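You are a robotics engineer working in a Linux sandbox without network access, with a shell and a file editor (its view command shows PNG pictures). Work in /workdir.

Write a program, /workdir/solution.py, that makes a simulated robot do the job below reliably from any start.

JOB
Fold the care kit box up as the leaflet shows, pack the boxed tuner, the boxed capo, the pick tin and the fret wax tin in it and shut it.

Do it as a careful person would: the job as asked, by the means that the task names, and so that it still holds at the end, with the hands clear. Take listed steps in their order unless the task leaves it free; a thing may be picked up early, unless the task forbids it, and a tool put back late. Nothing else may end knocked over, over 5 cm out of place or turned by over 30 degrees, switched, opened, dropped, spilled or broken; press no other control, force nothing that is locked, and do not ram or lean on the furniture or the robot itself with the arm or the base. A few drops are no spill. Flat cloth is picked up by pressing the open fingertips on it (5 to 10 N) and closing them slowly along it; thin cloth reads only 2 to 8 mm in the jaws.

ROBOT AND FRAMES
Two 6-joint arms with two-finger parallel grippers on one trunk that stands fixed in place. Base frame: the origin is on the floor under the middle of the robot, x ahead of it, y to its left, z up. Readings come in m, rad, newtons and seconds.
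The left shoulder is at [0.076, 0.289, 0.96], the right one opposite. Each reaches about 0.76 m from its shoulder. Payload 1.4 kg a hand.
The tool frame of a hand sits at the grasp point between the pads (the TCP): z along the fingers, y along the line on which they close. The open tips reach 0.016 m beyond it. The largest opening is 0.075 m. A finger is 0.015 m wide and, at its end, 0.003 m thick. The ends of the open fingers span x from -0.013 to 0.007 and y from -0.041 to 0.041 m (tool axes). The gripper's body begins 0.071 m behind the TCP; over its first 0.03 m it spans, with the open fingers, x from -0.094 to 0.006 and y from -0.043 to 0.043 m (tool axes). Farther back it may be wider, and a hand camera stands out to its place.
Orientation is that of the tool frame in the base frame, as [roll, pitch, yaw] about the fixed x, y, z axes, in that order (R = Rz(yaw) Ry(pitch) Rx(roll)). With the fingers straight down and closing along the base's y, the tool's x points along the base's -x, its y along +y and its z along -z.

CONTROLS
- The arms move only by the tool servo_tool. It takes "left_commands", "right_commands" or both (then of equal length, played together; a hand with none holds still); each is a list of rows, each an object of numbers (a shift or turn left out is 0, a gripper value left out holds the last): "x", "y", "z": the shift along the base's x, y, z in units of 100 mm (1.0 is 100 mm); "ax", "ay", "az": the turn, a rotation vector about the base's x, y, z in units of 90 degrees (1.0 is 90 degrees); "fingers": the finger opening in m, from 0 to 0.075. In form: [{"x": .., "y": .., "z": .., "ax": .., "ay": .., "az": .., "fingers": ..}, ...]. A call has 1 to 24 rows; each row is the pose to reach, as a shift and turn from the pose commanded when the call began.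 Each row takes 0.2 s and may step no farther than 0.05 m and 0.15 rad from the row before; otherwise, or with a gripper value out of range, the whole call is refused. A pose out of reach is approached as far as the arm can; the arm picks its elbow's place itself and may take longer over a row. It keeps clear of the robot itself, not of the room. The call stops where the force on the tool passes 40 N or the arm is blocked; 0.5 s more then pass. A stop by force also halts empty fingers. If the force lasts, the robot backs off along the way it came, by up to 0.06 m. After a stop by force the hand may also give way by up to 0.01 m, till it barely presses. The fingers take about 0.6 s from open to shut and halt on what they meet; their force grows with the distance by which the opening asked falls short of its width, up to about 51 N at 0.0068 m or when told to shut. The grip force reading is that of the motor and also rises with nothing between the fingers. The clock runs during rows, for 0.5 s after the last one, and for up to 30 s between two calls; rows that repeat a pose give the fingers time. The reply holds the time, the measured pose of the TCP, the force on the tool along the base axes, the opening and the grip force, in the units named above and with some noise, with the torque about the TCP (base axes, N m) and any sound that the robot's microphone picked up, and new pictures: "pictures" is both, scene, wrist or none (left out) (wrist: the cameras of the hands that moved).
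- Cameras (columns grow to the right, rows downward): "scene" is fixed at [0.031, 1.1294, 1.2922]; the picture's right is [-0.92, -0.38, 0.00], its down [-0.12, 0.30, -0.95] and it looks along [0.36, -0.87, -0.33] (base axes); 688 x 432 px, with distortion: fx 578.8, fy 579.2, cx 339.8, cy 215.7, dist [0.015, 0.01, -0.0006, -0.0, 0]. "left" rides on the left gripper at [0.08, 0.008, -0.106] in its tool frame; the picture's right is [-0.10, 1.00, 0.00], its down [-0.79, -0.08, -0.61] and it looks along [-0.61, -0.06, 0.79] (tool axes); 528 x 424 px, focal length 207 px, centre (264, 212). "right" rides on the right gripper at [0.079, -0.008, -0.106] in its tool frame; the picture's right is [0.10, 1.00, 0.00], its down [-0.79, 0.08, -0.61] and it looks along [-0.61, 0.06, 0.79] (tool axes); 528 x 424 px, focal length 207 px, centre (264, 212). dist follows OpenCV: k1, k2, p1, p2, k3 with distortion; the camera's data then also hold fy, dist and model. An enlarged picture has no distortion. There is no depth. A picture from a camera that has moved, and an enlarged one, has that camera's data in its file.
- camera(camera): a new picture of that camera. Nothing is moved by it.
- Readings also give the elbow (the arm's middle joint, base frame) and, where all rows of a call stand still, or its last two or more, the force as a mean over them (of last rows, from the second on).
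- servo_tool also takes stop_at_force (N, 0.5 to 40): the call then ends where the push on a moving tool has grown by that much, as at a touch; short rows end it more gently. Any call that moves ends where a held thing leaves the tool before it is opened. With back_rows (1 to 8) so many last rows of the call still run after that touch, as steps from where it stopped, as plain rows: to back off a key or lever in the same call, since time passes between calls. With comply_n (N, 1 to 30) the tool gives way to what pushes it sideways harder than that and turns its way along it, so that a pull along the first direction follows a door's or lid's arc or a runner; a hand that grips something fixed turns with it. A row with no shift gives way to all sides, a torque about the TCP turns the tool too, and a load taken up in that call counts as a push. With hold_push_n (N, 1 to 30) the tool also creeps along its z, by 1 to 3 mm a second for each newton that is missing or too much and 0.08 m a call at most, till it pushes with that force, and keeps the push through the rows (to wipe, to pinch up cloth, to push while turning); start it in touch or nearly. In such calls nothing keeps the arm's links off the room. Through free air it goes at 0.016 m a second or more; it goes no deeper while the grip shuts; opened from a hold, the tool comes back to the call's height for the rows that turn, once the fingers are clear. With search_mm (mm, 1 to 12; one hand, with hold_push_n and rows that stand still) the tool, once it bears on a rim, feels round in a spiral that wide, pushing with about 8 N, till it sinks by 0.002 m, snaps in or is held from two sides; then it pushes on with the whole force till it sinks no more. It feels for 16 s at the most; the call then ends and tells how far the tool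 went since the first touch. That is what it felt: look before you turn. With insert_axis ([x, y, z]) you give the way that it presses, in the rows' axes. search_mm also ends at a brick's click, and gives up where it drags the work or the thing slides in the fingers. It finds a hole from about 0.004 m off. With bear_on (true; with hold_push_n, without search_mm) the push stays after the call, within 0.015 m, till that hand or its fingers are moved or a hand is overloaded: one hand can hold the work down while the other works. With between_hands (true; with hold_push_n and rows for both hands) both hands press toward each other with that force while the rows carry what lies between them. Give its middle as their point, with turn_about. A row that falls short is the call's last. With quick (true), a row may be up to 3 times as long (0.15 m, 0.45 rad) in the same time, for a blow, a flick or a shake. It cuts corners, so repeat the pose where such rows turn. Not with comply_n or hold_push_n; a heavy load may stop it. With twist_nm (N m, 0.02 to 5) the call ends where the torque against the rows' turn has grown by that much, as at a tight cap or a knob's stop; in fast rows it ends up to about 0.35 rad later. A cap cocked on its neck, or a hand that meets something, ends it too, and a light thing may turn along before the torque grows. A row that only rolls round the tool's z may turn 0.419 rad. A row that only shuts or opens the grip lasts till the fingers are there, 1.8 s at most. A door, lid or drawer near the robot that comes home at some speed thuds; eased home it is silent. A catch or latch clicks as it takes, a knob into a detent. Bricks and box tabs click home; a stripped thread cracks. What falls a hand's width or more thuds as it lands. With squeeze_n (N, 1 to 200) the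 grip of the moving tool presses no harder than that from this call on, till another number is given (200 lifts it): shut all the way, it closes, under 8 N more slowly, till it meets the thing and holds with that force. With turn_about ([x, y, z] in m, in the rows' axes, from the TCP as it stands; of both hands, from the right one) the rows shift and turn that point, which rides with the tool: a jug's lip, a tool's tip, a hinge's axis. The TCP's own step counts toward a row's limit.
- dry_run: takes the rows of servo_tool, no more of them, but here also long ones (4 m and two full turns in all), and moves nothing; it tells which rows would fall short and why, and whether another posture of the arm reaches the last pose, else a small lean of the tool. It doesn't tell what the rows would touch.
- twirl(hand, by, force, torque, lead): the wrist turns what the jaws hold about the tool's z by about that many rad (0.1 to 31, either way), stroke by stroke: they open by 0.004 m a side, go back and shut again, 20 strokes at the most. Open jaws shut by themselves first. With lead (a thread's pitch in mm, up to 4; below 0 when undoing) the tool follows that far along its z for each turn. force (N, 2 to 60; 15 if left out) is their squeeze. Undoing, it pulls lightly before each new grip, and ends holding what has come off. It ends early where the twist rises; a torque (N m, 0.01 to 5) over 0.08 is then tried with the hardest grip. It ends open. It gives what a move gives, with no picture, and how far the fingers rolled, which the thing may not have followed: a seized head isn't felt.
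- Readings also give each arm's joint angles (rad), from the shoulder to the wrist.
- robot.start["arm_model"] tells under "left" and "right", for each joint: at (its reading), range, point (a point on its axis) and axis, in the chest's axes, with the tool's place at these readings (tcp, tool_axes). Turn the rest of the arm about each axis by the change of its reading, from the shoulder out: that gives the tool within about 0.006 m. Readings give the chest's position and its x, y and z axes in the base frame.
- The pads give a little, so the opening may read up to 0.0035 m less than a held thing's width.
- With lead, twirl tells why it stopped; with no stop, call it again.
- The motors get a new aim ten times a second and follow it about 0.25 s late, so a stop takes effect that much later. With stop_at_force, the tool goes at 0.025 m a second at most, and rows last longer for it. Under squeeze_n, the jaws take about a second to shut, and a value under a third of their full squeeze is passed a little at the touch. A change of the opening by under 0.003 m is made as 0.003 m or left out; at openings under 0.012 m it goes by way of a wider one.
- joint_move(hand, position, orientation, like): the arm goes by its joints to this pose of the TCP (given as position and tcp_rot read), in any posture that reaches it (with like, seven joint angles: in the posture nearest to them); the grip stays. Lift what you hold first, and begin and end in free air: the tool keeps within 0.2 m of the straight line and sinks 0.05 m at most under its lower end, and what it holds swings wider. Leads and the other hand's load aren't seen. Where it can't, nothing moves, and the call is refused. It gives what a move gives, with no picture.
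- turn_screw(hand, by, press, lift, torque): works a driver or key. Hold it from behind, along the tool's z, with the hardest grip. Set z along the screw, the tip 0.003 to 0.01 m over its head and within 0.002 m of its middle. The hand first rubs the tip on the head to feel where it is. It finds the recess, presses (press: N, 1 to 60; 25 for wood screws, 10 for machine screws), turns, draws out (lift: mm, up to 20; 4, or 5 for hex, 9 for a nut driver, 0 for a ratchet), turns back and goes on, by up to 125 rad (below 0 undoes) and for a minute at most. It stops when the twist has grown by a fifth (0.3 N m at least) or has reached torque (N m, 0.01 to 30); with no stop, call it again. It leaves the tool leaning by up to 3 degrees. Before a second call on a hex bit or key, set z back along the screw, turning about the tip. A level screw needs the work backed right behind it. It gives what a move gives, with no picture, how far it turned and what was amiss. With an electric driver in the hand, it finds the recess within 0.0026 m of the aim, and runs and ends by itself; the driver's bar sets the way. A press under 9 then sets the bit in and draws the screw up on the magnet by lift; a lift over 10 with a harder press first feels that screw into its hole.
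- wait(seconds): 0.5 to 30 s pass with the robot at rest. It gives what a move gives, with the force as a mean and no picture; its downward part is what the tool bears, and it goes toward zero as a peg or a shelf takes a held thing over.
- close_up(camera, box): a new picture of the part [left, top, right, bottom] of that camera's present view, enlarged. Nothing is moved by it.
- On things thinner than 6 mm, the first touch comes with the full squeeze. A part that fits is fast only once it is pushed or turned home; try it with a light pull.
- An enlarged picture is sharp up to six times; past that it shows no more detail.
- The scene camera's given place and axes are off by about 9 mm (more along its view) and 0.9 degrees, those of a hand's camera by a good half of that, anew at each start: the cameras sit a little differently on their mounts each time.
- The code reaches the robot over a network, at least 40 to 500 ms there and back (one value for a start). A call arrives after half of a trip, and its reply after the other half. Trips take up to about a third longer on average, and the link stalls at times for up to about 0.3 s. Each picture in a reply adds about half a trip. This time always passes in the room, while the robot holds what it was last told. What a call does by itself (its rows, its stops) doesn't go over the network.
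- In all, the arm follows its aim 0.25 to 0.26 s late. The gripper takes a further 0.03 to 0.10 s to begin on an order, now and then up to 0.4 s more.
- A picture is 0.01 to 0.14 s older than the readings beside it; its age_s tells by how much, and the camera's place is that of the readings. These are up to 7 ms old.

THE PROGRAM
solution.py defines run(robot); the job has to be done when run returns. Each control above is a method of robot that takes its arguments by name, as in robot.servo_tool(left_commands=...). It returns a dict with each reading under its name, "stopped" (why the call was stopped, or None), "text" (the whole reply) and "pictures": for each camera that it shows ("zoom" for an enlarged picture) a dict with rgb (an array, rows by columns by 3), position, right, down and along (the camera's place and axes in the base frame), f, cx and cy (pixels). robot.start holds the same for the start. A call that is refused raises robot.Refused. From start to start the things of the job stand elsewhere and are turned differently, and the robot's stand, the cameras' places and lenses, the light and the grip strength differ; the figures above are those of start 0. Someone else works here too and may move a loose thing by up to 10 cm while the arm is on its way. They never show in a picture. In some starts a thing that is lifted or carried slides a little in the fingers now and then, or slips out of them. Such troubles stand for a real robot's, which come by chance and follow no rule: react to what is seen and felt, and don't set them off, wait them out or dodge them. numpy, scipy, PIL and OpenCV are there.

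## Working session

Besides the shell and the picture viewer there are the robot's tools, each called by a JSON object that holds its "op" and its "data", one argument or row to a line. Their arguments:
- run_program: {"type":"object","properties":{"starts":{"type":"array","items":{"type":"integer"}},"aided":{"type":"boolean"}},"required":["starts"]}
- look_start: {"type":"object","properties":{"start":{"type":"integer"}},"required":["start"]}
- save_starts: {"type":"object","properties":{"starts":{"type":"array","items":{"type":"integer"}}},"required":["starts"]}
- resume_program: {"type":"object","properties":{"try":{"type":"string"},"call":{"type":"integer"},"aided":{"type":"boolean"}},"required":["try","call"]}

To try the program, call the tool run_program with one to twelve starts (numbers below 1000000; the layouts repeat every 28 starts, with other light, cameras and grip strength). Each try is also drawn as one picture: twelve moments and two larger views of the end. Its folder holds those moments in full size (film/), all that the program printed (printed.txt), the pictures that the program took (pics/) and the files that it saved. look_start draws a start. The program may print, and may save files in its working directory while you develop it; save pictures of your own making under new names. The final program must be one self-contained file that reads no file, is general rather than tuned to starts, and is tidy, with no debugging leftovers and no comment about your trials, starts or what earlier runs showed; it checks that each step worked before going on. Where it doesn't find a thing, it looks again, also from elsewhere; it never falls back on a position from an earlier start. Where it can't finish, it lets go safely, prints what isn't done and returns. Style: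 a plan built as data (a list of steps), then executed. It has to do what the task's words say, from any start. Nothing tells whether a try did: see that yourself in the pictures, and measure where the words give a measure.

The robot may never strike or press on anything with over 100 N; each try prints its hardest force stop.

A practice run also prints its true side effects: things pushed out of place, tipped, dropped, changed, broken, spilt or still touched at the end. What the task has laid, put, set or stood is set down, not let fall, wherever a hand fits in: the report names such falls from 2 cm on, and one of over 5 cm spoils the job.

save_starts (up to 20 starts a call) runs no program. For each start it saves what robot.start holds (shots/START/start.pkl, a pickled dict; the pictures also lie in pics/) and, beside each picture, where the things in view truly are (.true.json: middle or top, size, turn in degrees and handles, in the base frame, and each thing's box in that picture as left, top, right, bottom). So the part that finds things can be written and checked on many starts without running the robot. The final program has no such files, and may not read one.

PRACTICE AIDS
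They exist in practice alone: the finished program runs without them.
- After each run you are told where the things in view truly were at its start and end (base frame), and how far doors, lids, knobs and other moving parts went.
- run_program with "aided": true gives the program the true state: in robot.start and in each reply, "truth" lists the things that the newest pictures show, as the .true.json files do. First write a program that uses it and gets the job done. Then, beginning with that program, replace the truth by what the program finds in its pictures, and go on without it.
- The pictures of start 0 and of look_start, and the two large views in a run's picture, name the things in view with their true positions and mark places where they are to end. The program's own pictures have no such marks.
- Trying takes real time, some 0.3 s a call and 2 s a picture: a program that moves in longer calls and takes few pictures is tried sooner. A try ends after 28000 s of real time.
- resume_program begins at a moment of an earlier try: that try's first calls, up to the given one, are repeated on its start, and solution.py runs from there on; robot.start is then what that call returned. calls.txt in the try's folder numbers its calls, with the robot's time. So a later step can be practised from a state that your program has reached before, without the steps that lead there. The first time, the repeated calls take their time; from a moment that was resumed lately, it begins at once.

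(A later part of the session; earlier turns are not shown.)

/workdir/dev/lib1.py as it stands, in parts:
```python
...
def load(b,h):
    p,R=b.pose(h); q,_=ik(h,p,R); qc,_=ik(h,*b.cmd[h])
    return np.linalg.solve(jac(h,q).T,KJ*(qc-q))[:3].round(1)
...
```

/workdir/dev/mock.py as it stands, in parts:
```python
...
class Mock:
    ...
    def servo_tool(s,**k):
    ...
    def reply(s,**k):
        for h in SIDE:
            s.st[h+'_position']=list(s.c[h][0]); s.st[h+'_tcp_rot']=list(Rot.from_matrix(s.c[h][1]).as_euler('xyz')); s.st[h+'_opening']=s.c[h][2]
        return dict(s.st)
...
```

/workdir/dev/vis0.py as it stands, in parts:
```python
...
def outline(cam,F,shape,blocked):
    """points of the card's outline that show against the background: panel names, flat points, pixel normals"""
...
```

```bash
cd /workdir; mkdir -p src; cat > src/a_math.py <<'E'
"""Folds the care kit box, packs the four goods in it and shuts it."""
import cv2
import numpy as np
from scipy.spatial.transform import Rotation
SIDE={'left':1,'right':-1}
OTHER={'left':'right','right':'left'}
X,Y,Z=np.eye(3)
DOWN=np.diag([-1.,1.,-1.])
BOARD_Z=0.753
HALF=0.0015
TIP=0.016
OPEN=0.075
class Trouble(Exception):
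    """A step could not be done."""
def vec(*a): return np.array(a,float)
def unit(v): return v/np.linalg.norm(v)
def rot(v):
    """Rotation matrix of a rotation vector."""
    x,y,z=v; a=(x*x+y*y+z*z)**0.5
    if a<1e-12: return np.eye(3)
    K=np.array([[0,-z,y],[z,0,-x],[-y,x,0]])/a
    return np.eye(3)+np.sin(a)*K+(1-np.cos(a))*K@K
def turn(axis,degrees): return rot(np.asarray(axis)*np.radians(degrees))
def rotvec(R): return Rotation.from_matrix(R).as_rotvec()
def hand_axes(yaw,lean_x=0,lean_y=0):
    """Fingers down, yawed about the vertical, the wrist leaning so many degrees toward +x and +y."""
    return rot(np.radians([-lean_y,lean_x,0]))@turn(Z,yaw)@DOWN
def solve(residuals,x,sigma,scale,prior=0,rounds=3):
    """Robust Gauss-Newton fit with a Gaussian prior; gives the parameters, residuals and standard deviations."""
    for _ in range(rounds):
        r=residuals(x); J=np.array([(residuals(x+d)-r)*1e3 for d in np.diag(sigma)*1e-3]).T
        w=1/(1+(r/scale)**2)**2/scale**2; H=J.T@(J*w[:,None])+np.eye(len(x))
        x=x-sigma*np.linalg.solve(H,J.T@(w*r)+(x-prior)/sigma)
    return x,residuals(x),np.sqrt(np.diag(np.linalg.inv(H)))*sigma
JOINT_LOW=vec(-2.583,-1.535,0.035,-1.535,0.035,-2.059)
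JOINT_HIGH=vec(3.019,2.059,3.054,1.535,3.106,2.059)
WRIST=vec(-0.044,0,-0.1663)
STIFF=vec(220,220,200,28,20,20)
FLEX=vec(0.001,0.0012,0.0016,0.0125,0.022,0.01)
DEAD=np.radians([0.15,0.35,0.35,0.45,0.45,0.5])
def inverse(h,p,R):
    """Joint angles for a tool pose, and how far they stay from the arm's limits."""
    s=SIDE[h]; W=p+R@WRIST-vec(0.06,0.3*s,0.96); a=np.arctan2(W[1],W[0]); M=rot(-a*Z)@R@DOWN
    tilt=-np.arcsin(np.clip(M[1,2],-1,1)); pitch=np.arctan2(M[0,2],M[2,2]); roll=np.arctan2(M[1,0],M[1,1])
    u=np.hypot(W[0],W[1])-0.02+0.074*np.sin(pitch); v=W[2]+0.074*np.cos(pitch)
    upper,fore=0.264,np.hypot(0.245,0.06); d=np.hypot(u,v)
    bend=np.arccos(np.clip((d*d-upper**2-fore**2)/(2*upper*fore),-1,1))
    shoulder=np.arctan2(u,v)-np.arctan2(fore*np.sin(bend),upper+fore*np.cos(bend)); elbow=bend+np.arctan2(0.06,0.245)
    q=vec(-s*a,shoulder,elbow,pitch-shoulder-elbow+np.pi,np.pi/2+s*tilt,s*roll)
    return q,min(np.min(q-JOINT_LOW),np.min(JOINT_HIGH-q),(upper+fore-d)*10)
def chain(h,q):
    """Tool pose, and the joints' axes and places, at these joint angles."""
    s=SIDE[h]; A=rot(-s*q[0]*Z); foot=vec(0.06,0.3*s,0.96); shoulder=foot+A[:,0]*0.02
    elbow=shoulder+A@rot(q[1]*Y)[:,2]*0.264; knuckle=elbow+A@rot((q[1]+q[2]-np.pi/2)*Y)@[0.245,0,0.06]
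    B=A@rot((q[1]+q[2]+q[3]-np.pi)*Y); wrist=knuckle-B[:,2]*0.074
    C=B@rot(s*(q[4]-np.pi/2)*X); R=C@rot(s*q[5]*Z)@DOWN
    return wrist-R@WRIST,R,np.array([-s*Z,A[:,1],A[:,1],A[:,1],s*B[:,0],s*C[:,2]]),np.array([foot,shoulder,elbow,knuckle,wrist,wrist])
def torques(h,q,force,at):
    """Joint torques of a force at a point given in tool axes."""
    p,R,axes,joints=chain(h,q)
    return np.sum(axes*np.cross(p+R@at-joints,force),1)
def weight_torques(h,q):
    """Joint torques of the arm's own weight."""
    p,R,axes,j=chain(h,q); out=np.zeros(6)
    for last,mass,at in((2,1.4,(j[1]+j[2])/2),(3,1.0,(j[2]+j[3])/2),(3,0.45,j[3]),(4,0.4,j[4]),(6,0.8,p+R@[-0.03,0,-0.1])):
        out[:last]+=np.sum(axes*np.cross(at-j,-9.81*mass*Z),1)[:last]
    return out
class Arm:
    """How an arm's true pose differs from its readings: joint offsets, a shift, and its camera's mount and lens."""
    SIGMA=np.r_[0.01,0.012,0.012,0.05,0.03,0.045,0.014,0.005,0.005,[0.004]*3,[0.007]*3,0.005]
    PRIOR=np.r_[0,-0.017,0,0.02,0,0,0.008,np.zeros(8),0.004]
    def __init__(self,h): self.h=h; self.x=self.PRIOR.copy()
    def bent(self,q,command):
        """Joint angles with the give under the arm's weight and under the load that the servo error tells."""
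        e=q-command
        return q+FLEX*(weight_torques(self.h,q)+STIFF*(e-np.clip(e,-2*DEAD,2*DEAD)))
    def pose(self,bent,x=None):
        x=self.x if x is None else x
        p,R=chain(self.h,bent+x[:6])[:2]
        return p+x[6:9],R
    def aim(self,p,R,force,at):
        """Joint readings at which the tool truly stands at p, R, and the commands for it to exert the force there."""
        q,margin=inverse(self.h,p-self.x[6:9],R); load=torques(self.h,q,force,at)
        q=q-self.x[:6]-FLEX*(weight_torques(self.h,q)-load)
        return q,q+load/STIFF,margin
E
cat > src/b_card.py <<'E'
def both_sides(points): return list(points)+[(-x,y) for x,y in reversed(points)]
class Panel:
    """A flat part of the blank; its outline is in the axes of the unfolded blank."""
    def __init__(self,parent,crease,outward,outline):
        self.parent=parent; self.outline=np.c_[np.array(outline)/1000,np.zeros(len(outline))]
        self.crease=vec(*crease,0)/1000; self.outward=vec(*outward,0); self.axis=np.cross(self.outward,Z)
        points,normals=[],[]
        for a,b in zip(self.outline,np.roll(self.outline,-1,0)):
            n=int(np.linalg.norm(b-a)/0.005)
            points+=[a+(b-a)*(i+0.5)/n for i in range(n)]; normals+=[unit(np.cross(b-a,Z))]*n
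        self.points,self.normals=np.array(points),np.array(normals)
def make_panels():
    """The blank in mm: x across it, y toward the front wall, origin in the middle of the base."""
    P={'base':Panel(None,(0,0),(0,1),both_sides([(86.5,-76.6),(86.5,76.5)])),
       'W':Panel('base',(0,76.5),(0,1),both_sides([(86.8,76.5),(86.8,124.6)])),
       'T':Panel('W',(0,124.6),(0,1),both_sides([(83,124.6),(83,131.6)])),
       'I':Panel('T',(0,131.6),(0,1),both_sides([(81.7,131.6),(81.7,177),(64,177),(62,180),(31,180),(29,177)])),
       'B':Panel('base',(0,-76.6),(0,-1),both_sides([(86.5,-124.6),(86.5,-76.6)])),
       'L':Panel('B',(0,-124.6),(0,-1),both_sides([(83,-268),(83,-124.6)])),
       'LF':Panel('L',(0,-267.8),(0,-1),both_sides([(65.5,-307.8),(77.5,-267.8)]))}
    wing=[(82,-261.5),(122,-246),(122,-174.5),(113.6,-158.3),(106.3,-146.3),(98,-137.7),(90,-132.7),(82,-131.3)]
    for n,s in(('F',1),('N',-1)):
        def mirrored(points,s=s): return [(s*x,y) for x,y in points][::s]
        P[n]=Panel('base',(s*86.5,0),(s,0),mirrored([(86.5,-73.6),(134.4,-73.6),(134.4,73.6),(86.5,73.6)]))
        P[n+'F']=Panel(n,(0,73.2),(0,1),mirrored([(89.5,73.2),(132.5,73.2),(132.5,113.5),(122,133.1),(89.5,133.1)]))
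        P[n+'B']=Panel(n,(0,-73.2),(0,-1),mirrored([(89.5,-129.3),(122.5,-129.3),(132.5,-109),(132.5,-73.2),(89.5,-73.2)]))
        P[n+'W']=Panel('L',(s*82,0),(s,0),mirrored(wing))
    return P
PANELS=make_panels()
def panel_frames(R,t,angles):
    """For every panel, the rotation and shift from the unfolded blank's axes into the room."""
    frames={'base':(R,t)}
    for name,panel in PANELS.items():
        if panel.parent:
            R,t=frames[panel.parent]; fold=turn(panel.axis,angles.get(name,0))
            frames[name]=(R@fold,t+R@(panel.crease-fold@panel.crease))
    return frames
def placed(frames,names,points):
    out=np.empty_like(points)
    for name in set(names):
        k=names==name; out[k]=points[k]@frames[name][0].T+frames[name][1]
    return out
E
cat > src/c_see.py <<'E'
class Camera:
    def __init__(self,R,t,f,centre): self.R,self.t,self.f,self.centre=R,t,f,centre
    def moved(self,x): return Camera(rot(x[3:6])@self.R,self.t+x[:3],self.f,self.centre)
    def carried(self,p,R): return Camera(R@self.R,p+R@self.t,self.f,self.centre)
    def local(self,points): return (points-self.t)@self.R
    def pixels(self,points):
        q=self.local(points)
        return q[...,:2]/np.maximum(q[...,2:],1e-3)*self.f+self.centre
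    def on_level(self,uv,z):
        """Where the rays through these pixels meet the level z."""
        uv=(np.asarray(uv,float)-self.centre)/self.f; d=np.concatenate([uv,np.ones_like(uv[...,:1])],-1)@self.R.T
        return self.t+d*(z-self.t[2])/np.minimum(d[...,2:],-1e-3)
    def fill(self,image,polygon,value):
        """Draws a flat polygon, cut off just before the lens."""
        q=self.local(polygon); near=0.02; kept=[]
        for a,b in zip(q,np.roll(q,-1,0)):
            if a[2]>=near: kept.append(a)
            if (a[2]>=near)!=(b[2]>=near): kept.append(a+(b-a)*(near-a[2])/(b[2]-a[2]))
        if len(kept)>2:
            q=np.array(kept)
            cv2.fillPoly(image,[np.round((q[:,:2]/q[:,2:]*self.f+self.centre)*8).astype(np.int32)],value,shift=3)
    def fill_hull(self,image,points):
        points=points[self.local(points)[:,2]>0.01]
        if len(points)>2: cv2.fillConvexPoly(image,cv2.convexHull(np.round(np.clip(self.pixels(points),-4000,4000)).astype(np.int32)),1)
def corners(xs,ys,zs): return np.array([[x,y,z] for x in xs for y in ys for z in zs])
def hand_solids(opening):
    """Convex solids, in tool axes, that together cover a gripper."""
    sections=[(0,-0.011,0.003),(0.028,-0.033,0.008),(0.055,-0.06,0.018),(0.072,-0.093,0.022)]
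    solids=[corners((-0.093,0.005),(-0.045,0.045),(-0.058,-0.088)),corners((-0.075,-0.013),(-0.03,0.03),(-0.088,-0.2))]
    for s in(1,-1):
        rings=[corners((back,0.005),(s*opening/2,s*(opening/2+thick)),[TIP-up]) for up,back,thick in sections]
        solids+=[np.r_[rings[0],rings[1]],np.concatenate(rings[1:])]
    return solids
def sample(image,uv):
    uv=uv.astype(np.float32)
    return cv2.remap(image,uv[...,0],uv[...,1],cv2.INTER_LINEAR,borderMode=cv2.BORDER_REPLICATE)
def find_edges(feature,hidden,uv,normals,reach):
    """The pixels along the normals at which the feature falls most, and the sizes of these falls."""
    steps=np.arange(-reach-2,reach+3); grid=uv[:,None]+steps[None,:,None]*normals[:,None]
    profile=sample(feature,grid); fall=(profile[:,:-2]-profile[:,2:])*(sample(hidden,grid)[:,1:-1]==0)
    k=np.argmax(fall[:,1:-1]*(1-0.4*(steps[2:-2]/reach)**2),1)+1; i=np.arange(len(k))
    a,b,c=fall[i,k-1],fall[i,k],fall[i,k+1]
    offset=steps[k+1]+np.clip(0.5*(a-c)/np.minimum(a-2*b+c,-1e-6),-1,1)
    return uv+offset[:,None]*normals,b
class View:
    """A hand camera's picture with the arm's state at that moment."""
    def __init__(self,arm,picture,read,bent,opening,other):
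        self.arm,self.bent,self.opening,self.other=arm,bent,opening,other
        self.rgb=np.asarray(picture['rgb']); self.shape=self.rgb.shape[:2]; p,R=read
        axes=np.array([picture['right'],picture['down'],picture['along']]).T
        self.mount=Camera(R.T@axes,R.T@(picture['position']-p),picture['f'],vec(picture['cx'],picture['cy'])-0.5)
        self.smooth=cv2.GaussianBlur(self.rgb.astype(np.float32),(0,0),0.7)
        self.warmth=np.log((self.smooth[...,0]+15)/(self.smooth[...,2]+15))
        self.light=np.log(self.smooth.sum(2)+60)
    def on_tool(self,x=None):
        x=self.arm.x if x is None else x
        camera=self.mount.moved(x[9:15]); camera.f*=1+x[15]
        return camera
    def camera(self,x=None): return self.on_tool(x).carried(*self.arm.pose(self.bent,x))
    def hidden(self,grow=4):
        """Mask of what the two hands cover."""
        own=np.zeros(self.shape,np.uint8); far=own.copy(); p,R,opening=self.other
        for solid in hand_solids(self.opening): self.on_tool().fill_hull(own,solid)
        for solid in hand_solids(opening)+[corners((-0.02,0.1),(-0.02,0.02),(-0.1,-0.13))]: self.camera().fill_hull(far,p+solid@R.T)
        return cv2.dilate(own,None,iterations=grow)|cv2.dilate(far,None,iterations=grow+4)
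    def finger_edges(self):
        """Points on the outlines of the open fingers' ends: in tool axes, where they show, and their normals."""
        camera=self.on_tool(); up=np.arange(0.002,0.026,0.002); n=len(up); half=self.opening/2; found=[]
        shifts=np.stack(np.meshgrid(*[np.arange(-26,27)]*2),-1).reshape(-1,1,2)
        for s in(1,-1):
            outer=np.c_[np.full(n,0.005),s*(half+0.0032+0.18*up),TIP-up]; inner=np.c_[-0.01-0.7*up,np.full(n,s*(half+0.0011)),TIP-up]
            points=np.r_[outer,inner,[[0.005,s*(half+0.0012),TIP]]]; uv=camera.pixels(points)
            a,b=unit(uv[n-1]-uv[0]),unit(uv[2*n-1]-uv[n])
            normals=np.array([[s*a[1],-s*a[0]]]*n+[[-s*b[1],s*b[0]]]*n+[[0,-1]])
            score=np.clip(sample(self.light,uv+shifts+2*normals)-sample(self.light,uv+shifts-2*normals),-0.5,0.5)
            uv=uv+shifts[np.argmax(score.mean(1)+0.15*score[:,-1])]
            seen,size=find_edges(-self.light,np.zeros(self.shape,np.uint8),uv,normals,3); ok=size>0.15
            found.append((points[ok],seen[ok],normals[ok]))
        return [np.concatenate(part) for part in zip(*found)]
def card_outline(camera,frames,hidden):
    """Points of the card's edges that show against the background: panel names, unfolded points, pixel normals."""
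    card=np.zeros(hidden.shape,np.uint8); size=np.array(hidden.shape[::-1]); names,points,normals=[],[],[]
    for name,(R,t) in frames.items(): camera.fill(card,PANELS[name].outline@R.T+t,1)
    for name,(R,t) in frames.items():
        panel=PANELS[name]; flat=panel.points+Z*HALF*np.sign((camera.t-t)@R[:,2]); room=flat@R.T+t; uv=camera.pixels(room)
        along=camera.pixels(room+np.cross(Z,panel.normals)@R.T*0.001)-uv; n=along[:,::-1]*[1,-1]
        n*=np.sign(np.sum(n*(camera.pixels(room+panel.normals@R.T*0.001)-uv),1))[:,None]/(np.linalg.norm(n,axis=1)[:,None]+1e-9)
        def at(image,d,uv=uv,n=n): return image[tuple(np.clip(np.round(uv+d*n).astype(int),0,size-1).T[::-1])]
        ok=(camera.local(room)[:,2]>0.04)&(uv>5).all(1)&(uv<size-6).all(1)
        ok&=(at(card,3)==0)&(at(card,6)==0)&(at(card,-3)==1)&(at(hidden,0)==0)
        names+=[name]*ok.sum(); points.append(flat[ok]); normals.append(n[ok])
    return np.array(names),np.concatenate(points),np.concatenate(normals)
def match_outline(view,camera,frames,hidden,reach):
    """The card's outline points with the picture's edges nearest to them, and how many were sought."""
    names,points,normals=card_outline(camera,frames,hidden)
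    if not len(names): return names,points,normals,normals,0
    seen,size=find_edges(view.warmth,hidden,camera.pixels(placed(frames,names,points)),normals,reach); ok=size>0.06
    return names[ok],points[ok],seen[ok],normals[ok],len(ok)
def misses(camera,points,seen,normals): return np.sum((camera.pixels(points)-seen)*normals,1)
def search_blank(view):
    """Coarse place and yaw of the flat blank anywhere on the table, with a score."""
    cell=0.004; camera=view.camera(); xs,ys=np.arange(0.05,0.85,cell),np.arange(-0.75,0.75,cell)
    grid=np.stack(np.meshgrid(xs,ys,[BOARD_Z],indexing='ij'),-1)[:,:,0]; uv=camera.pixels(grid)
    known=((uv>0).all(2)&(uv<np.array(view.shape[::-1])-1).all(2)&(sample(view.hidden(14),uv)==0)).astype(np.float32)
    top=sample(view.warmth,uv)*known
    local=cv2.GaussianBlur(top,(0,0),5)/(cv2.GaussianBlur(known,(0,0),5)+1e-6)
    contrast=np.clip(top-local,-0.12,0.12)*known; best=(-1,)
    for yaw in range(-30,31,3):
        shape=np.zeros((181,181),np.uint8)
        for panel in PANELS.values():
            cv2.fillPoly(shape,[np.round((panel.outline@turn(Z,yaw).T)[:,1::-1]/cell+90).astype(np.int32)],1)
        shape=cv2.morphologyEx(shape,cv2.MORPH_CLOSE,None).astype(np.float32); kernel=shape-cv2.GaussianBlur(shape,(0,0),5)
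        score=cv2.filter2D(contrast,-1,kernel/np.abs(kernel).sum(),borderType=cv2.BORDER_CONSTANT)
        i,j=np.unravel_index(np.argmax(score),score.shape)
        best=max(best,(score[i,j],xs[i],ys[j],yaw))
    return best
def align(view,frames,span):
    """Fits the camera's pose to the card from an aim up to span degrees off; gives the matched edge points or None."""
    start=view.camera(); hidden=view.hidden(10); names,points,normals=card_outline(start,frames,hidden)
    if len(names)<25: return None
    room=placed(frames,names,points); soft=cv2.GaussianBlur(view.warmth,(0,0),2.5); steps=np.arange(-span,span+1)
    def score(x):
        uv=start.moved(x).pixels(room)[None]
        return np.clip(sample(soft,uv-5*normals)-sample(soft,uv+5*normals),-0.3,0.3).mean()
    x=max((np.r_[0,0,0,start.R@np.radians(w)] for w in corners(steps,steps,steps[::2]*0.7)),key=score)
    for reach in(14,10,7,5,3,3):
        names,points,seen,normals,sought=match_outline(view,start.moved(x),frames,hidden,reach)
        if len(names)<20: return None
        room=placed(frames,names,points)
        x,r,_=solve(lambda y:misses(start.moved(y),room,seen,normals),x,np.r_[[0.015]*3,[0.07]*3],reach/3)
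    ok=np.abs(r)<1.2
    return (points[ok],seen[ok],normals[ok]) if ok.sum()>max(20,0.55*sought) else None
def calibrate(arms,shots,place):
    """Fits both arms' errors and the flat blank's place (x, y, yaw) to all the shots (view, card edges, finger edges)."""
    def residuals(x):
        R,t=turn(Z,x[34]),vec(x[32],x[33],BOARD_Z+HALF); out=[]
        for view,(points,seen,normals),fingers in shots:
            own=x[:16] if view.arm.h=='left' else x[16:32]
            out+=[misses(view.camera(own),points@R.T+t,seen,normals)*0.4,misses(view.on_tool(own),*fingers)]
        return np.concatenate(out)
    x=np.r_[arms['left'].x,arms['right'].x,place]; prior=np.r_[Arm.PRIOR,Arm.PRIOR,place]
    for scale in(30,8,2,1): x,r,_=solve(residuals,x,np.r_[Arm.SIGMA,Arm.SIGMA,0.05,0.05,10],scale,prior,2)
    arms['left'].x,arms['right'].x=x[:16],x[16:32]
    return x[32:],float(np.median(np.abs(r)))
E
cat > /tmp/t1.py <<'E'
import pickle,time,sys
for f in('a_math','b_card','c_see'): exec(open(f'/workdir/src/{f}.py').read())
np.set_printoptions(precision=4,suppress=True,linewidth=200)
def mkview(arms,h,r,pic):
    rd=lambda h:(np.array(r[h+'_position']),Rotation.from_euler('xyz',r[h+'_tcp_rot']).as_matrix())
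    q=inverse(h,*rd(h))[0]
    return View(arms[h],pic,rd(h),arms[h].bent(q,q),r[h+'_opening'],(*rd(OTHER[h]),0.075))
if __name__=='__main__':
  for n in range(14):
    st=pickle.load(open(f'shots/{n}/start.pkl','rb')); arms={h:Arm(h) for h in SIDE}
    print(n,*[np.round(search_blank(mkview(arms,h,st,st['pictures'][h])),3) for h in SIDE])
  for run in('023_start1','023_start7','023_start10'):
    D,(Rb,tb)=pickle.load(open(f'runs/{run}/fit.pkl','rb')); arms={h:Arm(h) for h in SIDE}; t0=time.time()
    V=[mkview(arms,d['h'],d['r'],d['pic']) for d in D]
    place=vec(tb[0]+0.01,tb[1]-0.01,0); F=panel_frames(np.eye(3),vec(*place[:2],0.7545),{})
    shots=[(v,align(v,F,8),v.finger_edges()) for i,v in enumerate(V) if i%26%3==0 and i%26<18]; shots=[s for s in shots if s[1]]
    place,med=calibrate(arms,shots,place); print(len(shots),place,med,tb,np.degrees(rotvec(Rb)[2]),time.time()-t0)
    F=panel_frames(turn(Z,place[2]),vec(*place[:2],0.7545),{}); E={h:[] for h in SIDE}
    for v in V:
        m=align(v,F,1)
        if not m: continue
        c=v.camera(); x,r,_=solve(lambda y:misses(c.moved(y),m[0]@F['base'][0].T+F['base'][1],*m[1:]),np.zeros(6),np.r_[[0.003]*3,[0.01]*3],1)
        p=v.arm.pose(v.bent)[0]; E[v.arm.h].append(np.r_[(x[:3]+np.cross(x[3:],p-c.t))*1000,np.degrees(x[3:])])
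    for h in SIDE: print(h,len(E[h]),np.mean(E[h],0).round(1),np.std(E[h],0).round(1),np.abs(E[h]).max(0).round(1))
E
python3 /tmp/t1.py
```

```text
0 [0.041 0.486 0.002 0.   ] [ 0.042  0.486  0.022 -3.   ]
1 [0.044 0.382 0.142 6.   ] [ 0.029  0.426  0.134 -3.   ]
2 [ 0.049  0.434 -0.05   0.   ] [ 0.055  0.434 -0.05   0.   ]
3 [ 0.047  0.398  0.226 -9.   ] [ 0.024  0.342  0.242 -9.   ]
4 [ 0.017  0.298  0.05  -6.   ] [0.036 0.53  0.01  0.   ]
5 [ 0.048  0.414  0.106 -6.   ] [ 0.033  0.406  0.098 -3.   ]
6 [0.048 0.474 0.178 0.   ] [ 0.031  0.49   0.202 -3.   ]
7 [0.029 0.514 0.062 3.   ] [0.044 0.498 0.066 0.   ]
8 [ 0.045  0.31   0.082 -6.   ] [0.061 0.358 0.066 0.   ]
9 [ 0.037  0.514  0.07  12.   ] [ 0.028  0.522  0.07  12.   ]
10 [ 0.037  0.43  -0.002  3.   ] [0.061 0.418 0.014 6.   ]
11 [0.057 0.514 0.15  3.   ] [0.021 0.486 0.15  6.   ]
12 [ 0.053  0.47   0.018 -3.   ] [0.041 0.466 0.026 0.   ]
13 [  0.046   0.438   0.118 -12.   ] [ 0.034  0.43   0.11  -9.   ]
12 [0.3828 0.1202 3.5778] 0.19601080872744892 [0.3775 0.1248 0.7545] 3.870836139029427 2.574084997177124
left 26 [-1.4 -0.1 -0.3 -0.  -0.4  0. ] [0.8 0.8 0.5 0.1 0.2 0.2] [3.6 1.9 1.3 0.2 0.8 0.3]
right 26 [-0.3 -0.2 -1.  -0.  -0.1 -0.1] [0.9 0.7 1.  0.2 0.2 0.2] [2.  1.9 3.6 0.6 0.5 0.6]
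12 [0.4774 0.0645 0.895 ] 0.18634113470487662 [0.4814 0.0606 0.7545] 0.34673376898250724 2.5938680171966553
left 26 [-1.  -0.1 -0.5  0.  -0.5  0. ] [0.6 1.  1.  0.2 0.2 0.2] [2.3 1.8 2.3 0.5 0.9 0.4]
right 26 [ 0.2 -0.5  0.3  0.2 -0.1 -0.1] [0.9 0.8 1.4 0.4 0.2 0.2] [1.8 3.3 2.8 0.8 0.6 0.9]
12 [0.4127 0.0197 2.2903] 0.20077451303944965 [0.4231 0.0153 0.7545] 1.782178433196183 2.3227593898773193
left 26 [-1.   0.8 -0.   0.  -0.3  0.1] [1.  1.2 0.7 0.1 0.2 0.2] [3.1 4.  2.2 0.4 0.7 0.3]
right 26 [-0.7 -0.1 -0.  -0.1 -0.3  0.1] [0.8 1.  0.8 0.1 0.2 0.2] [2.4 2.3 1.5 0.5 0.8 0.4]
```

```bash
cd /workdir; cat > src/d_rig.py <<'E'
class Goal:
    """A true tool pose with an opening, and a force that the tool is to exert at a point in its own axes."""
    def __init__(self,p,R,opening,force=(0,0,0),at=(0,0,TIP)):
        self.p,self.R,self.opening,self.force,self.at=np.array(p,float),R,opening,np.array(force,float),np.array(at,float)
    def but(self,**changes): return Goal(**{**vars(self),**changes})
    def shifted(self,d): return self.but(p=self.p+d)
    def toward(self,o,u):
        def mix(a,b): return a+(b-a)*u
        return Goal(mix(self.p,o.p),rot(rotvec(o.R@self.R.T)*u)@self.R,o.opening,mix(self.force,o.force),mix(self.at,o.at))
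    def gap(self,o): return np.linalg.norm(o.p-self.p)+0.001*np.linalg.norm(o.force-self.force),np.linalg.norm(rotvec(o.R@self.R.T))
def tip_goal(point,R,opening=0.0,finger=0,force=(0,0,0)):
    """The goal that puts the end of one finger (+1 or -1 along the tool's y, 0 for the middle) at a point."""
    at=vec(-0.002,finger*opening/2,TIP)
    return Goal(point-R@at,R,opening,force,at)
class Rig:
    """Both arms, moved and read in true coordinates."""
    def __init__(self,robot):
        self.robot,self.reply=robot,robot.start; self.arms={h:Arm(h) for h in SIDE}
        self.command={h:self.read(h) for h in SIDE}; self.trim={h:np.zeros(6) for h in SIDE}
        self.goal={h:Goal(*self.pose(h),OPEN) for h in SIDE}
    def read(self,h): return np.array(self.reply[h+'_position']),Rotation.from_euler('xyz',self.reply[h+'_tcp_rot']).as_matrix()
    def opening(self,h): return self.reply[h+'_opening']
    def grip(self,h): return self.reply[h+'_gripper_force']
    def bent(self,h): return self.arms[h].bent(inverse(h,*self.read(h))[0],inverse(h,*self.command[h])[0])
    def pose(self,h): return self.arms[h].pose(self.bent(h))
    def tip(self,h,finger=0):
        p,R=self.pose(h)
        return p+R@[-0.002,finger*self.opening(h)/2,TIP]
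    def view(self,h):
        """The hand camera's picture of the last reply, or else a new one."""
        pictures=self.reply.get('pictures') or {}
        picture=pictures[h] if h in pictures else self.robot.camera(camera=h)['pictures'][h]
        return View(self.arms[h],picture,self.read(h),self.bent(h),self.opening(h),(*self.pose(OTHER[h]),self.opening(OTHER[h])))
    def row(self,h,goal,trim):
        _,command,margin=self.arms[h].aim(goal.p,goal.R,goal.force,goal.at)
        if margin<0: raise Trouble(f'the {h} hand cannot reach {goal.p.round(3)}')
        return (*chain(h,command+trim)[:2],goal.opening)
    def move(self,step=0.035,hold=1,look=False,squeeze=None,**paths):
        """Takes each named hand through its goal or list of goals; step is the way made in one row."""
        paths={h:[self.goal[h]]+(g if isinstance(g,list) else [g]) for h,g in paths.items()}; rows={h:[] for h in paths}
        for i in range(1,max(map(len,paths.values()))):
            legs={h:(g[min(i-1,len(g)-1)],g[min(i,len(g)-1)]) for h,g in paths.items()}
            n=max(1,*(int(np.ceil(max(a.gap(b)[0]/step,a.gap(b)[1]/min(0.13,step*8)))) for a,b in legs.values()))
            for h,(a,b) in legs.items():
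                for j in range(1,n+1):
                    self.trim[h]=self.trim[h]*max(0,1-a.gap(b)[0]/n/0.03)
                    rows[h].append(self.row(h,a.toward(b,j/n),self.trim[h]))
        for h in paths: self.goal[h]=paths[h][-1]
        return self.play(rows,hold,look,squeeze)
    def settle(self,*hands,look=False):
        """Takes out what the joints' friction has left of the way to the goals."""
        for h in hands:
            g=self.goal[h]; error=self.arms[h].aim(g.p,g.R,g.force,g.at)[0]-inverse(h,*self.read(h))[0]
            self.trim[h]=self.trim[h]+np.clip(error,-0.03,0.03)*0.8
        return self.play({h:[self.row(h,self.goal[h],self.trim[h])] for h in hands},1,look,None)
    def play(self,rows,hold,look,squeeze):
        """Sends rows of commanded poses, split where they step too far; tells whether they all ran."""
        last={h:(*self.command[h],None) for h in rows}; fine={h:[] for h in rows}
        for poses in zip(*rows.values()):
            legs={h:(Goal(*last[h]),Goal(*pose)) for h,pose in zip(rows,poses)}
            n=max(1,*(int(np.ceil(max(a.gap(b)[0]/0.048,a.gap(b)[1]/0.145))) for a,b in legs.values()))
            for h,(a,b) in legs.items(): fine[h]+=[a.toward(b,(j+1)/n) for j in range(n)]
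            last=dict(zip(rows,poses))
        for goals in fine.values(): goals+=[goals[-1]]*hold
        count=max(map(len,fine.values()))
        for first in range(0,count,24):
            call={'pictures':'wrist'} if look and first+24>=count else {}
            if squeeze: call['squeeze_n']=squeeze
            for h,goals in fine.items():
                p,R=self.command[h]
                call[h+'_commands']=[dict(zip(('x','y','z','ax','ay','az','fingers'),map(float,np.r_[(g.p-p)*10,rotvec(g.R@R.T)*2/np.pi,np.clip(g.opening,0,OPEN)]))) for g in goals[first:first+24]]
            self.reply=self.robot.servo_tool(**call)
            if self.reply['stopped'] or any('reach' in key for key in self.reply):
                for h in fine:
                    self.command[h]=self.read(h); self.trim[h]=np.zeros(6); self.goal[h]=Goal(*self.pose(h),self.goal[h].opening)
                raise Trouble(self.reply['stopped'] or 'an arm fell short of its path')
            for h,goals in fine.items(): g=goals[first:first+24][-1]; self.command[h]=(g.p,g.R)
def clearance(h,goal):
    """How far a goal keeps from the arm's limits and from the robot's platform; it is usable above zero."""
    q,margin=inverse(h,goal.p,goal.R); joints=chain(h,q)[3]; gaps=[margin-0.1]
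    spots=[(goal.p+goal.R@c,r) for c,r in(((0.086,0,-0.115),0.03),((-0.044,0,-0.12),0.055),((-0.075,0.03,-0.07),0.045),((-0.075,-0.03,-0.07),0.045),((-0.01,0.03,-0.07),0.045),((-0.01,-0.03,-0.07),0.045))]
    for c,r in spots+[(joints[3],0.07),(joints[4],0.06),((joints[3]+joints[4])/2+(joints[3]-joints[4])*0,0.07)]:
        gaps.append(np.linalg.norm(np.maximum(vec(c[0]-0.162,abs(c[1])-0.43,c[2]-0.868),0))-r-0.012)
    return min(gaps)
def within_reach(h,goal):
    """The nearest usable goal on the way from this one to the middle of the arm's range."""
    middle=vec(0.38,0.2*SIDE[h],goal.p[2])
    for u in np.linspace(0,1,21):
        g=goal.but(p=goal.p+(middle-goal.p)*u)
        if clearance(h,g)>0: return g
    return None
E
cat > src/e_job.py <<'E'
class Job:
    def __init__(self,robot):
        self.rig=Rig(robot); self.R,self.t=np.eye(3),vec(0,0,BOARD_Z+HALF); self.angles={}
    def at(self,x,y,z=0):
        """A point given in mm from the middle of the box's floor."""
        return self.t+self.R@vec(x,y,z+1.5)/1000
    def axes(self,yaw,lean_x=0,lean_y=0): return self.R@hand_axes(yaw,lean_x,lean_y)
    def park_goal(self,h): return Goal((0.34,0.42*SIDE[h],0.95),DOWN,OPEN)
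    def park(self,*hands):
        self.rig.move(**{h:[self.rig.goal[h].but(p=vec(*self.rig.goal[h].p[:2],max(self.rig.goal[h].p[2],0.86)),force=(0,0,0)),self.park_goal(h)] for h in hands},step=0.045,hold=0)
    def find_blank(self):
        rig=self.rig
        score,x,y,yaw=max(search_blank(rig.view(h)) for h in SIDE)
        self.R,self.t=turn(Z,yaw),vec(x,y,BOARD_Z+HALF); shots=[]
        for h,s in SIDE.items():
            self.park(OTHER[h])
            for dx,dy,z,yaw,lean_x,lean_y in((0,0.05,0.92,0,0,0),(-0.02,-0.03,0.85,40,-20,-15),(0,0.13,0.85,0,-10,30),(-0.09,0.05,0.84,-70,15,10),(0.08,0,0.84,-90,-28,0),(0,0,0.87,-100,-5,20)):
                goal=within_reach(h,Goal((x+dx,y-0.04+s*dy,z),hand_axes(s*yaw,lean_x,s*lean_y),OPEN))
                if goal is None: continue
                rig.move(**{h:goal},step=0.045,hold=2,look=True); view=rig.view(h)
                edges=align(view,panel_frames(self.R,self.t,{}),8)
                if edges: shots.append((view,edges,view.finger_edges()))
        place,miss=calibrate(rig.arms,shots,vec(x,y,np.degrees(rotvec(self.R)[2])))
        self.R,self.t=turn(Z,place[2]),vec(*place[:2],BOARD_Z+HALF)
        for h in SIDE: rig.goal[h]=Goal(*rig.pose(h),OPEN)
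        print('calibrated',len(shots),place,miss)
        self.park('right')
    def track(self,h,free=(),shift=0.006,reaches=(12,8,5,3,3)):
        """Corrects the box's place, and the angles of the free panels, by the hand's picture."""
        view=self.rig.view(h); camera=view.camera(); hidden=view.hidden(); yaw=rotvec(self.R)[2]
        def state(x): return rot((yaw+x[2])*Z),self.t+vec(x[0],x[1],0),{**self.angles,**{n:self.angles.get(n,0)+a for n,a in zip(free,x[9:])}}
        sigma=np.r_[shift,shift,shift*7,[0.001]*3,[0.005]*3,[15]*len(free)]; x=np.zeros(len(sigma))
        for reach in reaches:
            names,points,seen,normals,sought=match_outline(view,camera.moved(x[3:9]),panel_frames(*state(x)),hidden,reach)
            if len(names)<15: return 0
            x,r,spread=solve(lambda y:misses(camera.moved(y[3:9]),placed(panel_frames(*state(y)),names,points),seen,normals),x,sigma,reach/3,rounds=2)
        self.R,self.t,self.angles=state(x)
        self.note(view,camera.moved(x[3:9]))
        return np.sum(np.abs(r)<1.2)/sought
    def note(self,view,camera): pass
E
cat > dev/dbg.py <<'E'
import json,pickle,base64,sys
np.set_printoptions(precision=4,suppress=True,linewidth=200)
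SHORT={'care kit box':'box','right front ear':'NF','left front ear':'FF','right back ear':'NB','left back ear':'FB','right side':'N','left side':'F','front wall':'W','wall top':'T','inner wall':'I','back wall':'B','lid':'L','lid flap':'LF','right lid wing':'NW','left lid wing':'FW'}
def truth(r): return {SHORT.get(t['name'][13:],SHORT.get(t['name'],t['name'])):t for t in r.get('truth',[])}
class Spy:
    def __init__(s,robot): s.r=robot; s.start=robot.start; s.Refused=robot.Refused; s.n=0; s.T=truth(robot.start); s.job=None
    def __getattr__(s,k):
        def call(**a):
            r=getattr(s.r,k)(**a); s.n+=1; s.T=truth(r) or s.T
            if s.job and 'clock' in r: open('log.jsonl','a').write(json.dumps({'n':s.n,**{k:v for k,v in r.items() if k not in('pictures','text','truth')}})+'\n')
            return r
        return call
class Dbg(Job):
    def __init__(s,robot):
        s.spy=Spy(robot); Job.__init__(s,s.spy); s.spy.job=s; s.stage=None
        if 'RESUME' in globals():
            d=pickle.loads(base64.b64decode(RESUME)); s.spy.n=d['n']; s.stage=d['name']; vars(s).update(d['job']); s.rig.command=d['command']; s.rig.trim=d['trim']
            for h in SIDE: s.rig.arms[h].x=d['x'][h]; s.rig.goal[h]=Goal(**d['goal'][h])
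    def mark(s,name):
        d=dict(name=name,n=s.spy.n,job={k:v for k,v in vars(s).items() if k not in('spy','rig','stage')},command=s.rig.command,trim=s.rig.trim,x={h:s.rig.arms[h].x for h in SIDE},goal={h:vars(s.rig.goal[h]) for h in SIDE})
        pickle.dump(d,open(f'mark_{name}.pkl','wb'))
    def local(s,p): return ((p-s.t)@s.R*1000-[0,0,1.5]).round(1)
    def say(s,tag,h=None,names='',finger=0):
        T=s.spy.T; o=f'{s.spy.n} {tag}:'
        if h: r=s.rig.reply; o+=f" tip{s.local(s.rig.tip(h,finger))} F{np.round(r[h+'_contact_force']).astype(int)} o{r[h+'_opening']*1000:.0f} g{r[h+'_gripper_force']:.0f}"
        o+=' '+' '.join(f"{n}={T[n]['now']:.0f}" if n in T else f'{n}=?' for n in names.split())
        if 'box' in T: b=T['box']; o+=f" box({b['centre'][0]*1000:.0f},{b['centre'][1]*1000:.0f},{b['yaw']%360-180:.0f}"+(f" tilt {b['tilt']})" if b['tilt'] else ')')
        print(o)
    def cheat(s):
        T=s.spy.T
        for n in PANELS:
            if n in T: s.angles[n]=T[n]['now']
    def scene(s): s.spy.camera(camera='scene')
    def note(s,view,camera):
        im=view.rgb[...,::-1].copy()
        for n,(R,t) in panel_frames(s.R,s.t,s.angles).items():
            P=(PANELS[n].points+Z*HALF*np.sign((camera.t-t)@R[:,2]))@R.T+t
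            for u in camera.pixels(P[camera.local(P)[:,2]>0.03]): cv2.circle(im,tuple(np.clip(np.round(u),-9,9999).astype(int).tolist()),0,(255,0,255),-1)
        cv2.imwrite(f'fit_{s.spy.n:03d}_{view.arm.h[0]}.png',im)
E
cat > mk <<'E'
#!/bin/bash
# mk eN [try mark]: build solution.py; with try and mark, the program's state at that mark is put in
cd /workdir; cat src/*.py dev/dbg.py dev/$1.py > solution.py
if [ -n "$2" ]; then python3 - $2 $3 >> solution.py <<'P'
import sys,glob,pickle,base64
f=glob.glob(f'runs/{sys.argv[1]}*/mark_{sys.argv[2]}.pkl')[0]; b=open(f,'rb').read()
sys.stderr.write(f"resume {f.split('/')[1]} call {pickle.loads(b)['n']}\n")
print('RESUME=',repr(base64.b64encode(b).decode()))
P
fi
E
cat > dev/e20.py <<'E'
def run(robot):
    j=Dbg(robot); j.find_blank(); j.mark('cal'); j.say('cal')
E
./mk e20; python3 -c "import solution"
```

```text
(no output)
```

{"op": "run_program", "data": {
  "starts": [10],
  "aided": true
}}

```text
start 10: the program ran to its end; ended at 40 s after 15 calls; force stops 0; side effects: none; picture: runs/024_start10/film.png
truly, at the start (base frame, m): care kit box middle [0.423, 0.015, 0.754], turned -178.0 degrees; boxed tuner middle [0.451, 0.339, 0.764], turned 111.0 degrees; care kit box inside top [0.423, 0.014, 0.756], turned -178.0 degrees; boxed capo middle [0.307, 0.292, 0.762], turned -53.0 degrees; pick tin middle [0.38, -0.401, 0.761], turned 11.0 degrees; fret wax tin middle [0.298, -0.387, 0.762], turned -26.0 degrees; care kit box right front ear middle [0.309, 0.114, 0.754], turned to -0.0 degrees (shut 90.0, open 0.0); care kit box right lid wing middle [0.329, -0.187, 0.754], turned to 0.0 degrees (shut 90.0, open 0.0); care kit box lid middle [0.429, -0.181, 0.754], turned to 0.0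 degrees (shut 90.0, open 0.0); care kit box right back ear middle [0.316, -0.088, 0.754], turned to 0.0 degrees (shut 90.0, open 0.0); care kit box wall top middle [0.419, 0.143, 0.754], turned to -0.0 degrees (shut 90.0, open 0.0); care kit box inner wall middle [0.418, 0.17, 0.754], turned to 0.0 degrees (shut 90.0, open 0.0); care kit box front wall middle [0.42, 0.116, 0.754], turned to -0.0 degrees (shut 90.0, open 0.0); care kit box back wall middle [0.426, -0.085, 0.754], turned to -0.0 degrees (shut 90.0, open 0.0); care kit box lid flap middle [0.432, -0.272, 0.754], turned to 0.0 degrees (shut 90.0, open 0.0); care kit box right side middle [0.313, 0.012, 0.754], turned to 0.0 degrees (shut 90.0, open 0.0)
truly, at the end (base frame, m): care kit box middle [0.423, 0.015, 0.754], turned -178.0 degrees; boxed tuner middle [0.451, 0.339, 0.764], turned 111.0 degrees; care kit box inside top [0.423, 0.014, 0.756], turned -178.0 degrees; boxed capo middle [0.307, 0.292, 0.762], turned -53.0 degrees; pick tin middle [0.38, -0.401, 0.761], turned 11.0 degrees; fret wax tin middle [0.298, -0.387, 0.762], turned -26.0 degrees; care kit box lid flap middle [0.432, -0.272, 0.754], turned to 0.0 degrees (shut 90.0, open 0.0); care kit box right lid wing middle [0.329, -0.187, 0.754], turned to 0.0 degrees (shut 90.0, open 0.0); care kit box inner wall middle [0.418, 0.17, 0.754], turned to 0.0 degrees (shut 90.0, open 0.0); care kit box lid middle [0.429, -0.181, 0.754], turned to 0.0 degrees (shut 90.0, open 0.0); care kit box wall top middle [0.419, 0.143, 0.754], turned to -0.0 degrees (shut 90.0, open 0.0); care kit box right front ear middle [0.309, 0.114, 0.754], turned to -0.0 degrees (shut 90.0, open 0.0); care kit box left lid wing middle [0.53, -0.181, 0.754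], turned to 0.0 degrees (shut 90.0, open 0.0); care kit box front wall middle [0.42, 0.116, 0.754], turned to -0.0 degrees (shut 90.0, open 0.0); care kit box right back ear middle [0.316, -0.088, 0.754], turned to 0.0 degrees (shut 90.0, open 0.0); care kit box left front ear middle [0.53, 0.121, 0.754], turned to -0.0 degrees (shut 90.0, open 0.0)
truly, parts that move: care kit box right front ear turns from 90 (shut) to 0 (open) degrees: -0 at the start, -0 to -0 on the way, -0 at the end; care kit box right lid wing turns from 90 (shut) to 0 (open) degrees: 0 at the start, 0 to 0 on the way, 0 at the end; care kit box lid turns from 90 (shut) to 0 (open) degrees: 0 at the start, 0 to 0 on the way, 0 at the end; care kit box right back ear turns from 90 (shut) to 0 (open) degrees: 0 at the start, 0 to 0 on the way, 0 at the end; care kit box wall top turns from 90 (shut) to 0 (open) degrees: -0 at the start, -0 to -0 on the way, -0 at the end; care kit box inner wall turns from 90 (shut) to 0 (open) degrees: 0 at the start, 0 to 0 on the way, 0 at the end; care kit box front wall turns from 90 (shut) to 0 (open) degrees: -0 at the start, -0 to -0 on the way, -0 at the end; care kit box back wall turns from 90 (shut) to 0 (open) degrees: -0 at the start, -0 to -0 on the way, -0 at the end
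calibrated 12 [0.4146 0.02   2.4537] 0.21496791248874003
15 cal:  box(423,15,2)
```

```bash
cd /workdir; python3 - <<'E'
s=open('src/d_rig.py').read()
s=s.replace('''def tip_goal(point,R,opening=0.0,finger=0,force=(0,0,0)):
    """The goal that puts the end of one finger (+1 or -1 along the tool's y, 0 for the middle) at a point."""
    at=vec(-0.002,finger*opening/2,TIP)
''','''def finger_end(R,opening,finger):
    """In tool axes, the lowest spot on the end of one finger (+1 or -1 along the tool's y, 0 for the middle)."""
    return vec(-0.002-0.006*np.tanh(R[2,0]*12),finger*opening/2,TIP)
def tip_goal(point,R,opening=0.0,finger=0,force=(0,0,0)):
    """The goal that puts a finger's end at a point."""
    at=finger_end(R,opening,finger)
''')
s=s.replace("return p+R@[-0.002,finger*self.opening(h)/2,TIP]","return p+R@finger_end(R,self.opening(h),finger)")
open('src/d_rig.py','w').write(s)
E
cat > dev/e21.py <<'E'
def run(robot):
    j=Dbg(robot); rig=j.rig; h='left'; y=40; ly=22
    def G(t,g,x,z=0,F=0): return tip_goal(j.at(x,y,z),j.R@turn(Y,-t)@hand_axes(-90,0,ly),g,-1,(0,0,-F))
    rig.move(left=[G(0,.072,70,60),G(-2,.072,70,12)],look=True); print(j.track(h),j.t,np.degrees(rotvec(j.R)))
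    rig.move(left=G(-2,.072,70,6)); rig.settle(h); j.say('over',h,'F',-1)
    rig.move(left=G(-2,.072,70,0,20),step=0.006,hold=2,look=True); j.say('press',h,'F',-1); print(j.local(rig.tip(h,1)))
    rig.move(left=rig.goal[h].but(opening=0.03),squeeze=7,hold=5,look=True); j.say('grip',h,'F',-1); print(j.local(rig.tip(h,1)))
    for t in (2,5,9,13,17,21,25,30,35,40,45,50):
        x=j.local(rig.tip(h,-1))[0] if t==2 else x
        rig.move(left=G(t,rig.opening(h),x,0,16).but(opening=0.03),hold=1,look=True); j.say(f't{t}',h,'F',-1)
        if t in(25,): j.mark('t25')
    j.mark('t50'); j.scene()
    rig.move(left=G(50,rig.opening(h),x-8,8).but(opening=0.075),hold=2,look=True); j.say('open',h,'F',-1)
    rig.move(left=G(20,0.075,x-30,50),hold=2,look=True); j.say('away',h,'F',-1); j.mark('away')
    j.spy.wait(seconds=20); j.scene(); j.say('later',None,'F')
E
./mk e21 024 cal
```

```text
resume 024_start10 call 15
```

{"op": "resume_program", "data": {
  "try": "024_start10",
  "call": 15,
  "aided": true
}}

```text
start 10: the program ran to its end; ended at 92 s after 22 calls; force stops 0; side effects: none; picture: runs/025_start10/film.png
truly, at the start (base frame, m): care kit box middle [0.423, 0.015, 0.754], turned -178.0 degrees; boxed tuner middle [0.451, 0.339, 0.764], turned 111.0 degrees; care kit box inside top [0.423, 0.014, 0.756], turned -178.0 degrees; boxed capo middle [0.307, 0.292, 0.762], turned -53.0 degrees; pick tin middle [0.38, -0.401, 0.761], turned 11.0 degrees; fret wax tin middle [0.298, -0.387, 0.762], turned -26.0 degrees; care kit box right front ear middle [0.309, 0.114, 0.754], turned to -0.0 degrees (shut 90.0, open 0.0); care kit box right lid wing middle [0.329, -0.187, 0.754], turned to 0.0 degrees (shut 90.0, open 0.0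); care kit box lid middle [0.429, -0.181, 0.754], turned to 0.0 degrees (shut 90.0, open 0.0); care kit box right back ear middle [0.316, -0.088, 0.754], turned to 0.0 degrees (shut 90.0, open 0.0); care kit box wall top middle [0.419, 0.143, 0.754], turned to -0.0 degrees (shut 90.0, open 0.0); care kit box inner wall middle [0.418, 0.17, 0.754], turned to 0.0 degrees (shut 90.0, open 0.0); care kit box front wall middle [0.42, 0.116, 0.754], turned to -0.0 degrees (shut 90.0, open 0.0); care kit box back wall middle [0.426, -0.085, 0.754], turned to -0.0 degrees (shut 90.0, open 0.0); care kit box lid flap middle [0.432, -0.272, 0.754], turned to 0.0 degrees (shut 90.0, open 0.0); care kit box right side middle [0.313, 0.012, 0.754], turned to 0.0 degrees (shut 90.0, open 0.0)
truly, at the end (base frame, m): care kit box middle [0.405, 0.01, 0.754], turned -175.0 degrees; boxed tuner middle [0.451, 0.339, 0.764], turned 111.0 degrees; care kit box inside top [0.405, 0.009, 0.756], turned -175.0 degrees; boxed capo middle [0.307, 0.292, 0.762], turned -53.0 degrees; pick tin middle [0.379, -0.401, 0.761], turned 11.0 degrees; fret wax tin middle [0.298, -0.387, 0.762], turned -26.0 degrees; care kit box left side middle [0.515, 0.02, 0.759], turned to 11.9 degrees (shut 90.0, open 0.0); care kit box left front ear middle [0.505, 0.122, 0.759], turned to 0.1 degrees (shut 90.0, open 0.0); care kit box front wall middle [0.396, 0.111, 0.755], turned to 0.1 degrees (shut 90.0, open 0.0); packing board middle [0.425, -0.031, 0.746], turned -88.0 degrees; care kit box wall top middle [0.394, 0.138, 0.755], turned to -0.0 degrees (shut 90.0, open 0.0); care kit box left back ear middle [0.523, -0.08, 0.759], turned to 0.0 degrees (shut 90.0, open 0.0); care kit box inner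 wall middle [0.391, 0.165, 0.755], turned to -0.0 degrees (shut 90.0, open 0.0); care kit box back wall middle [0.414, -0.09, 0.754], turned to -0.0 degrees (shut 90.0, open 0.0); care kit box right side middle [0.295, 0.0, 0.754], turned to -0.0 degrees (shut 90.0, open 0.0); care kit box right front ear middle [0.286, 0.102, 0.755], turned to 0.0 degrees (shut 90.0, open 0.0)
truly, parts that move: care kit box right front ear turns from 90 (shut) to 0 (open) degrees: -0 at the start, -0 to -0 on the way, 0 at the end; care kit box right lid wing turns from 90 (shut) to 0 (open) degrees: 0 at the start, 0 to 0 on the way, 0 at the end; care kit box lid turns from 90 (shut) to 0 (open) degrees: 0 at the start, 0 to 0 on the way, 0 at the end; care kit box right back ear turns from 90 (shut) to 0 (open) degrees: 0 at the start, 0 to 0 on the way, 0 at the end; care kit box wall top turns from 90 (shut) to 0 (open) degrees: -0 at the start, -0 to -0 on the way, -0 at the end; care kit box inner wall turns from 90 (shut) to 0 (open) degrees: 0 at the start, 0 to 0 on the way, -0 at the end; care kit box front wall turns from 90 (shut) to 0 (open) degrees: -0 at the start, -0 to 0.1 on the way, 0.1 at the end; care kit box back wall turns from 90 (shut) to 0 (open) degrees: -0 at the start, -0 to 0.1 on the way, -0 at the end
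0.9090909090909091 [0.4187 0.02   0.7545] [0.     0.     2.6815]
18 over: tip[69.6 40.4  6.6] F[-6  1  1] o72 g0 F=0 box(423,15,2)
19 press: tip[62.5 43.1 -7.7] F[-4  1 29] o72 g0 F=0 box(423,15,2)
[134.   42.9 -12.6]
20 grip: tip[65.1 42.9 -8.5] F[-4  1 28] o66 g5 F=0 box(425,15,2)
[131.1  42.8 -12.9]
21 t2: tip[65.9 40.1 -5.3] F[ 2  2 25] o63 g15 F=7 box(425,15,2)
22 t5: tip[69.9 40.2 -5.8] F[ 3  2 26] o60 g15 F=12 box(425,15,2)
23 t9: tip[73.4 39.3 -5.2] F[ 2  2 25] o57 g13 F=16 box(425,15,2)
24 t13: tip[75.9 38.5 -4.7] F[ 2  2 24] o55 g11 F=22 box(425,15,2)
25 t17: tip[76.4 38.  -3.8] F[ 0  1 23] o54 g8 F=27 box(425,15,2)
26 t21: tip[76.8 37.  -3. ] F[ 1  1 22] o54 g6 F=32 box(425,15,2)
27 t25: tip[82.  36.  -0.5] F[-2  1 19] o41 g0 F=12 box(423,15,2)
28 t30: tip[83.6 34.8  1.3] F[ 3  0 14] o30 g0 F=12 box(424,15,2)
29 t35: tip[80.4 35.4  2. ] F[ 6 -1 11] o30 g0 F=12 box(422,15,2)
30 t40: tip[75.9 35.5  2.5] F[ 5  0 12] o30 g0 F=12 box(419,14,3)
31 t45: tip[71.4 35.4  3.5] F[ 4  0 11] o30 g0 F=12 box(416,14,3)
32 t50: tip[68.9 36.6  2.7] F[ 4  0 12] o30 g0 F=12 box(415,14,3)
34 open: tip[53.5 38.1  1. ] F[ 1  1 -2] o75 g0 F=12 box(405,11,5)
35 away: tip[36.9 41.1 51.9] F[-6  3  1] o75 g0 F=12 box(405,10,5)
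37 later: F=12 box(405,10,5)
```

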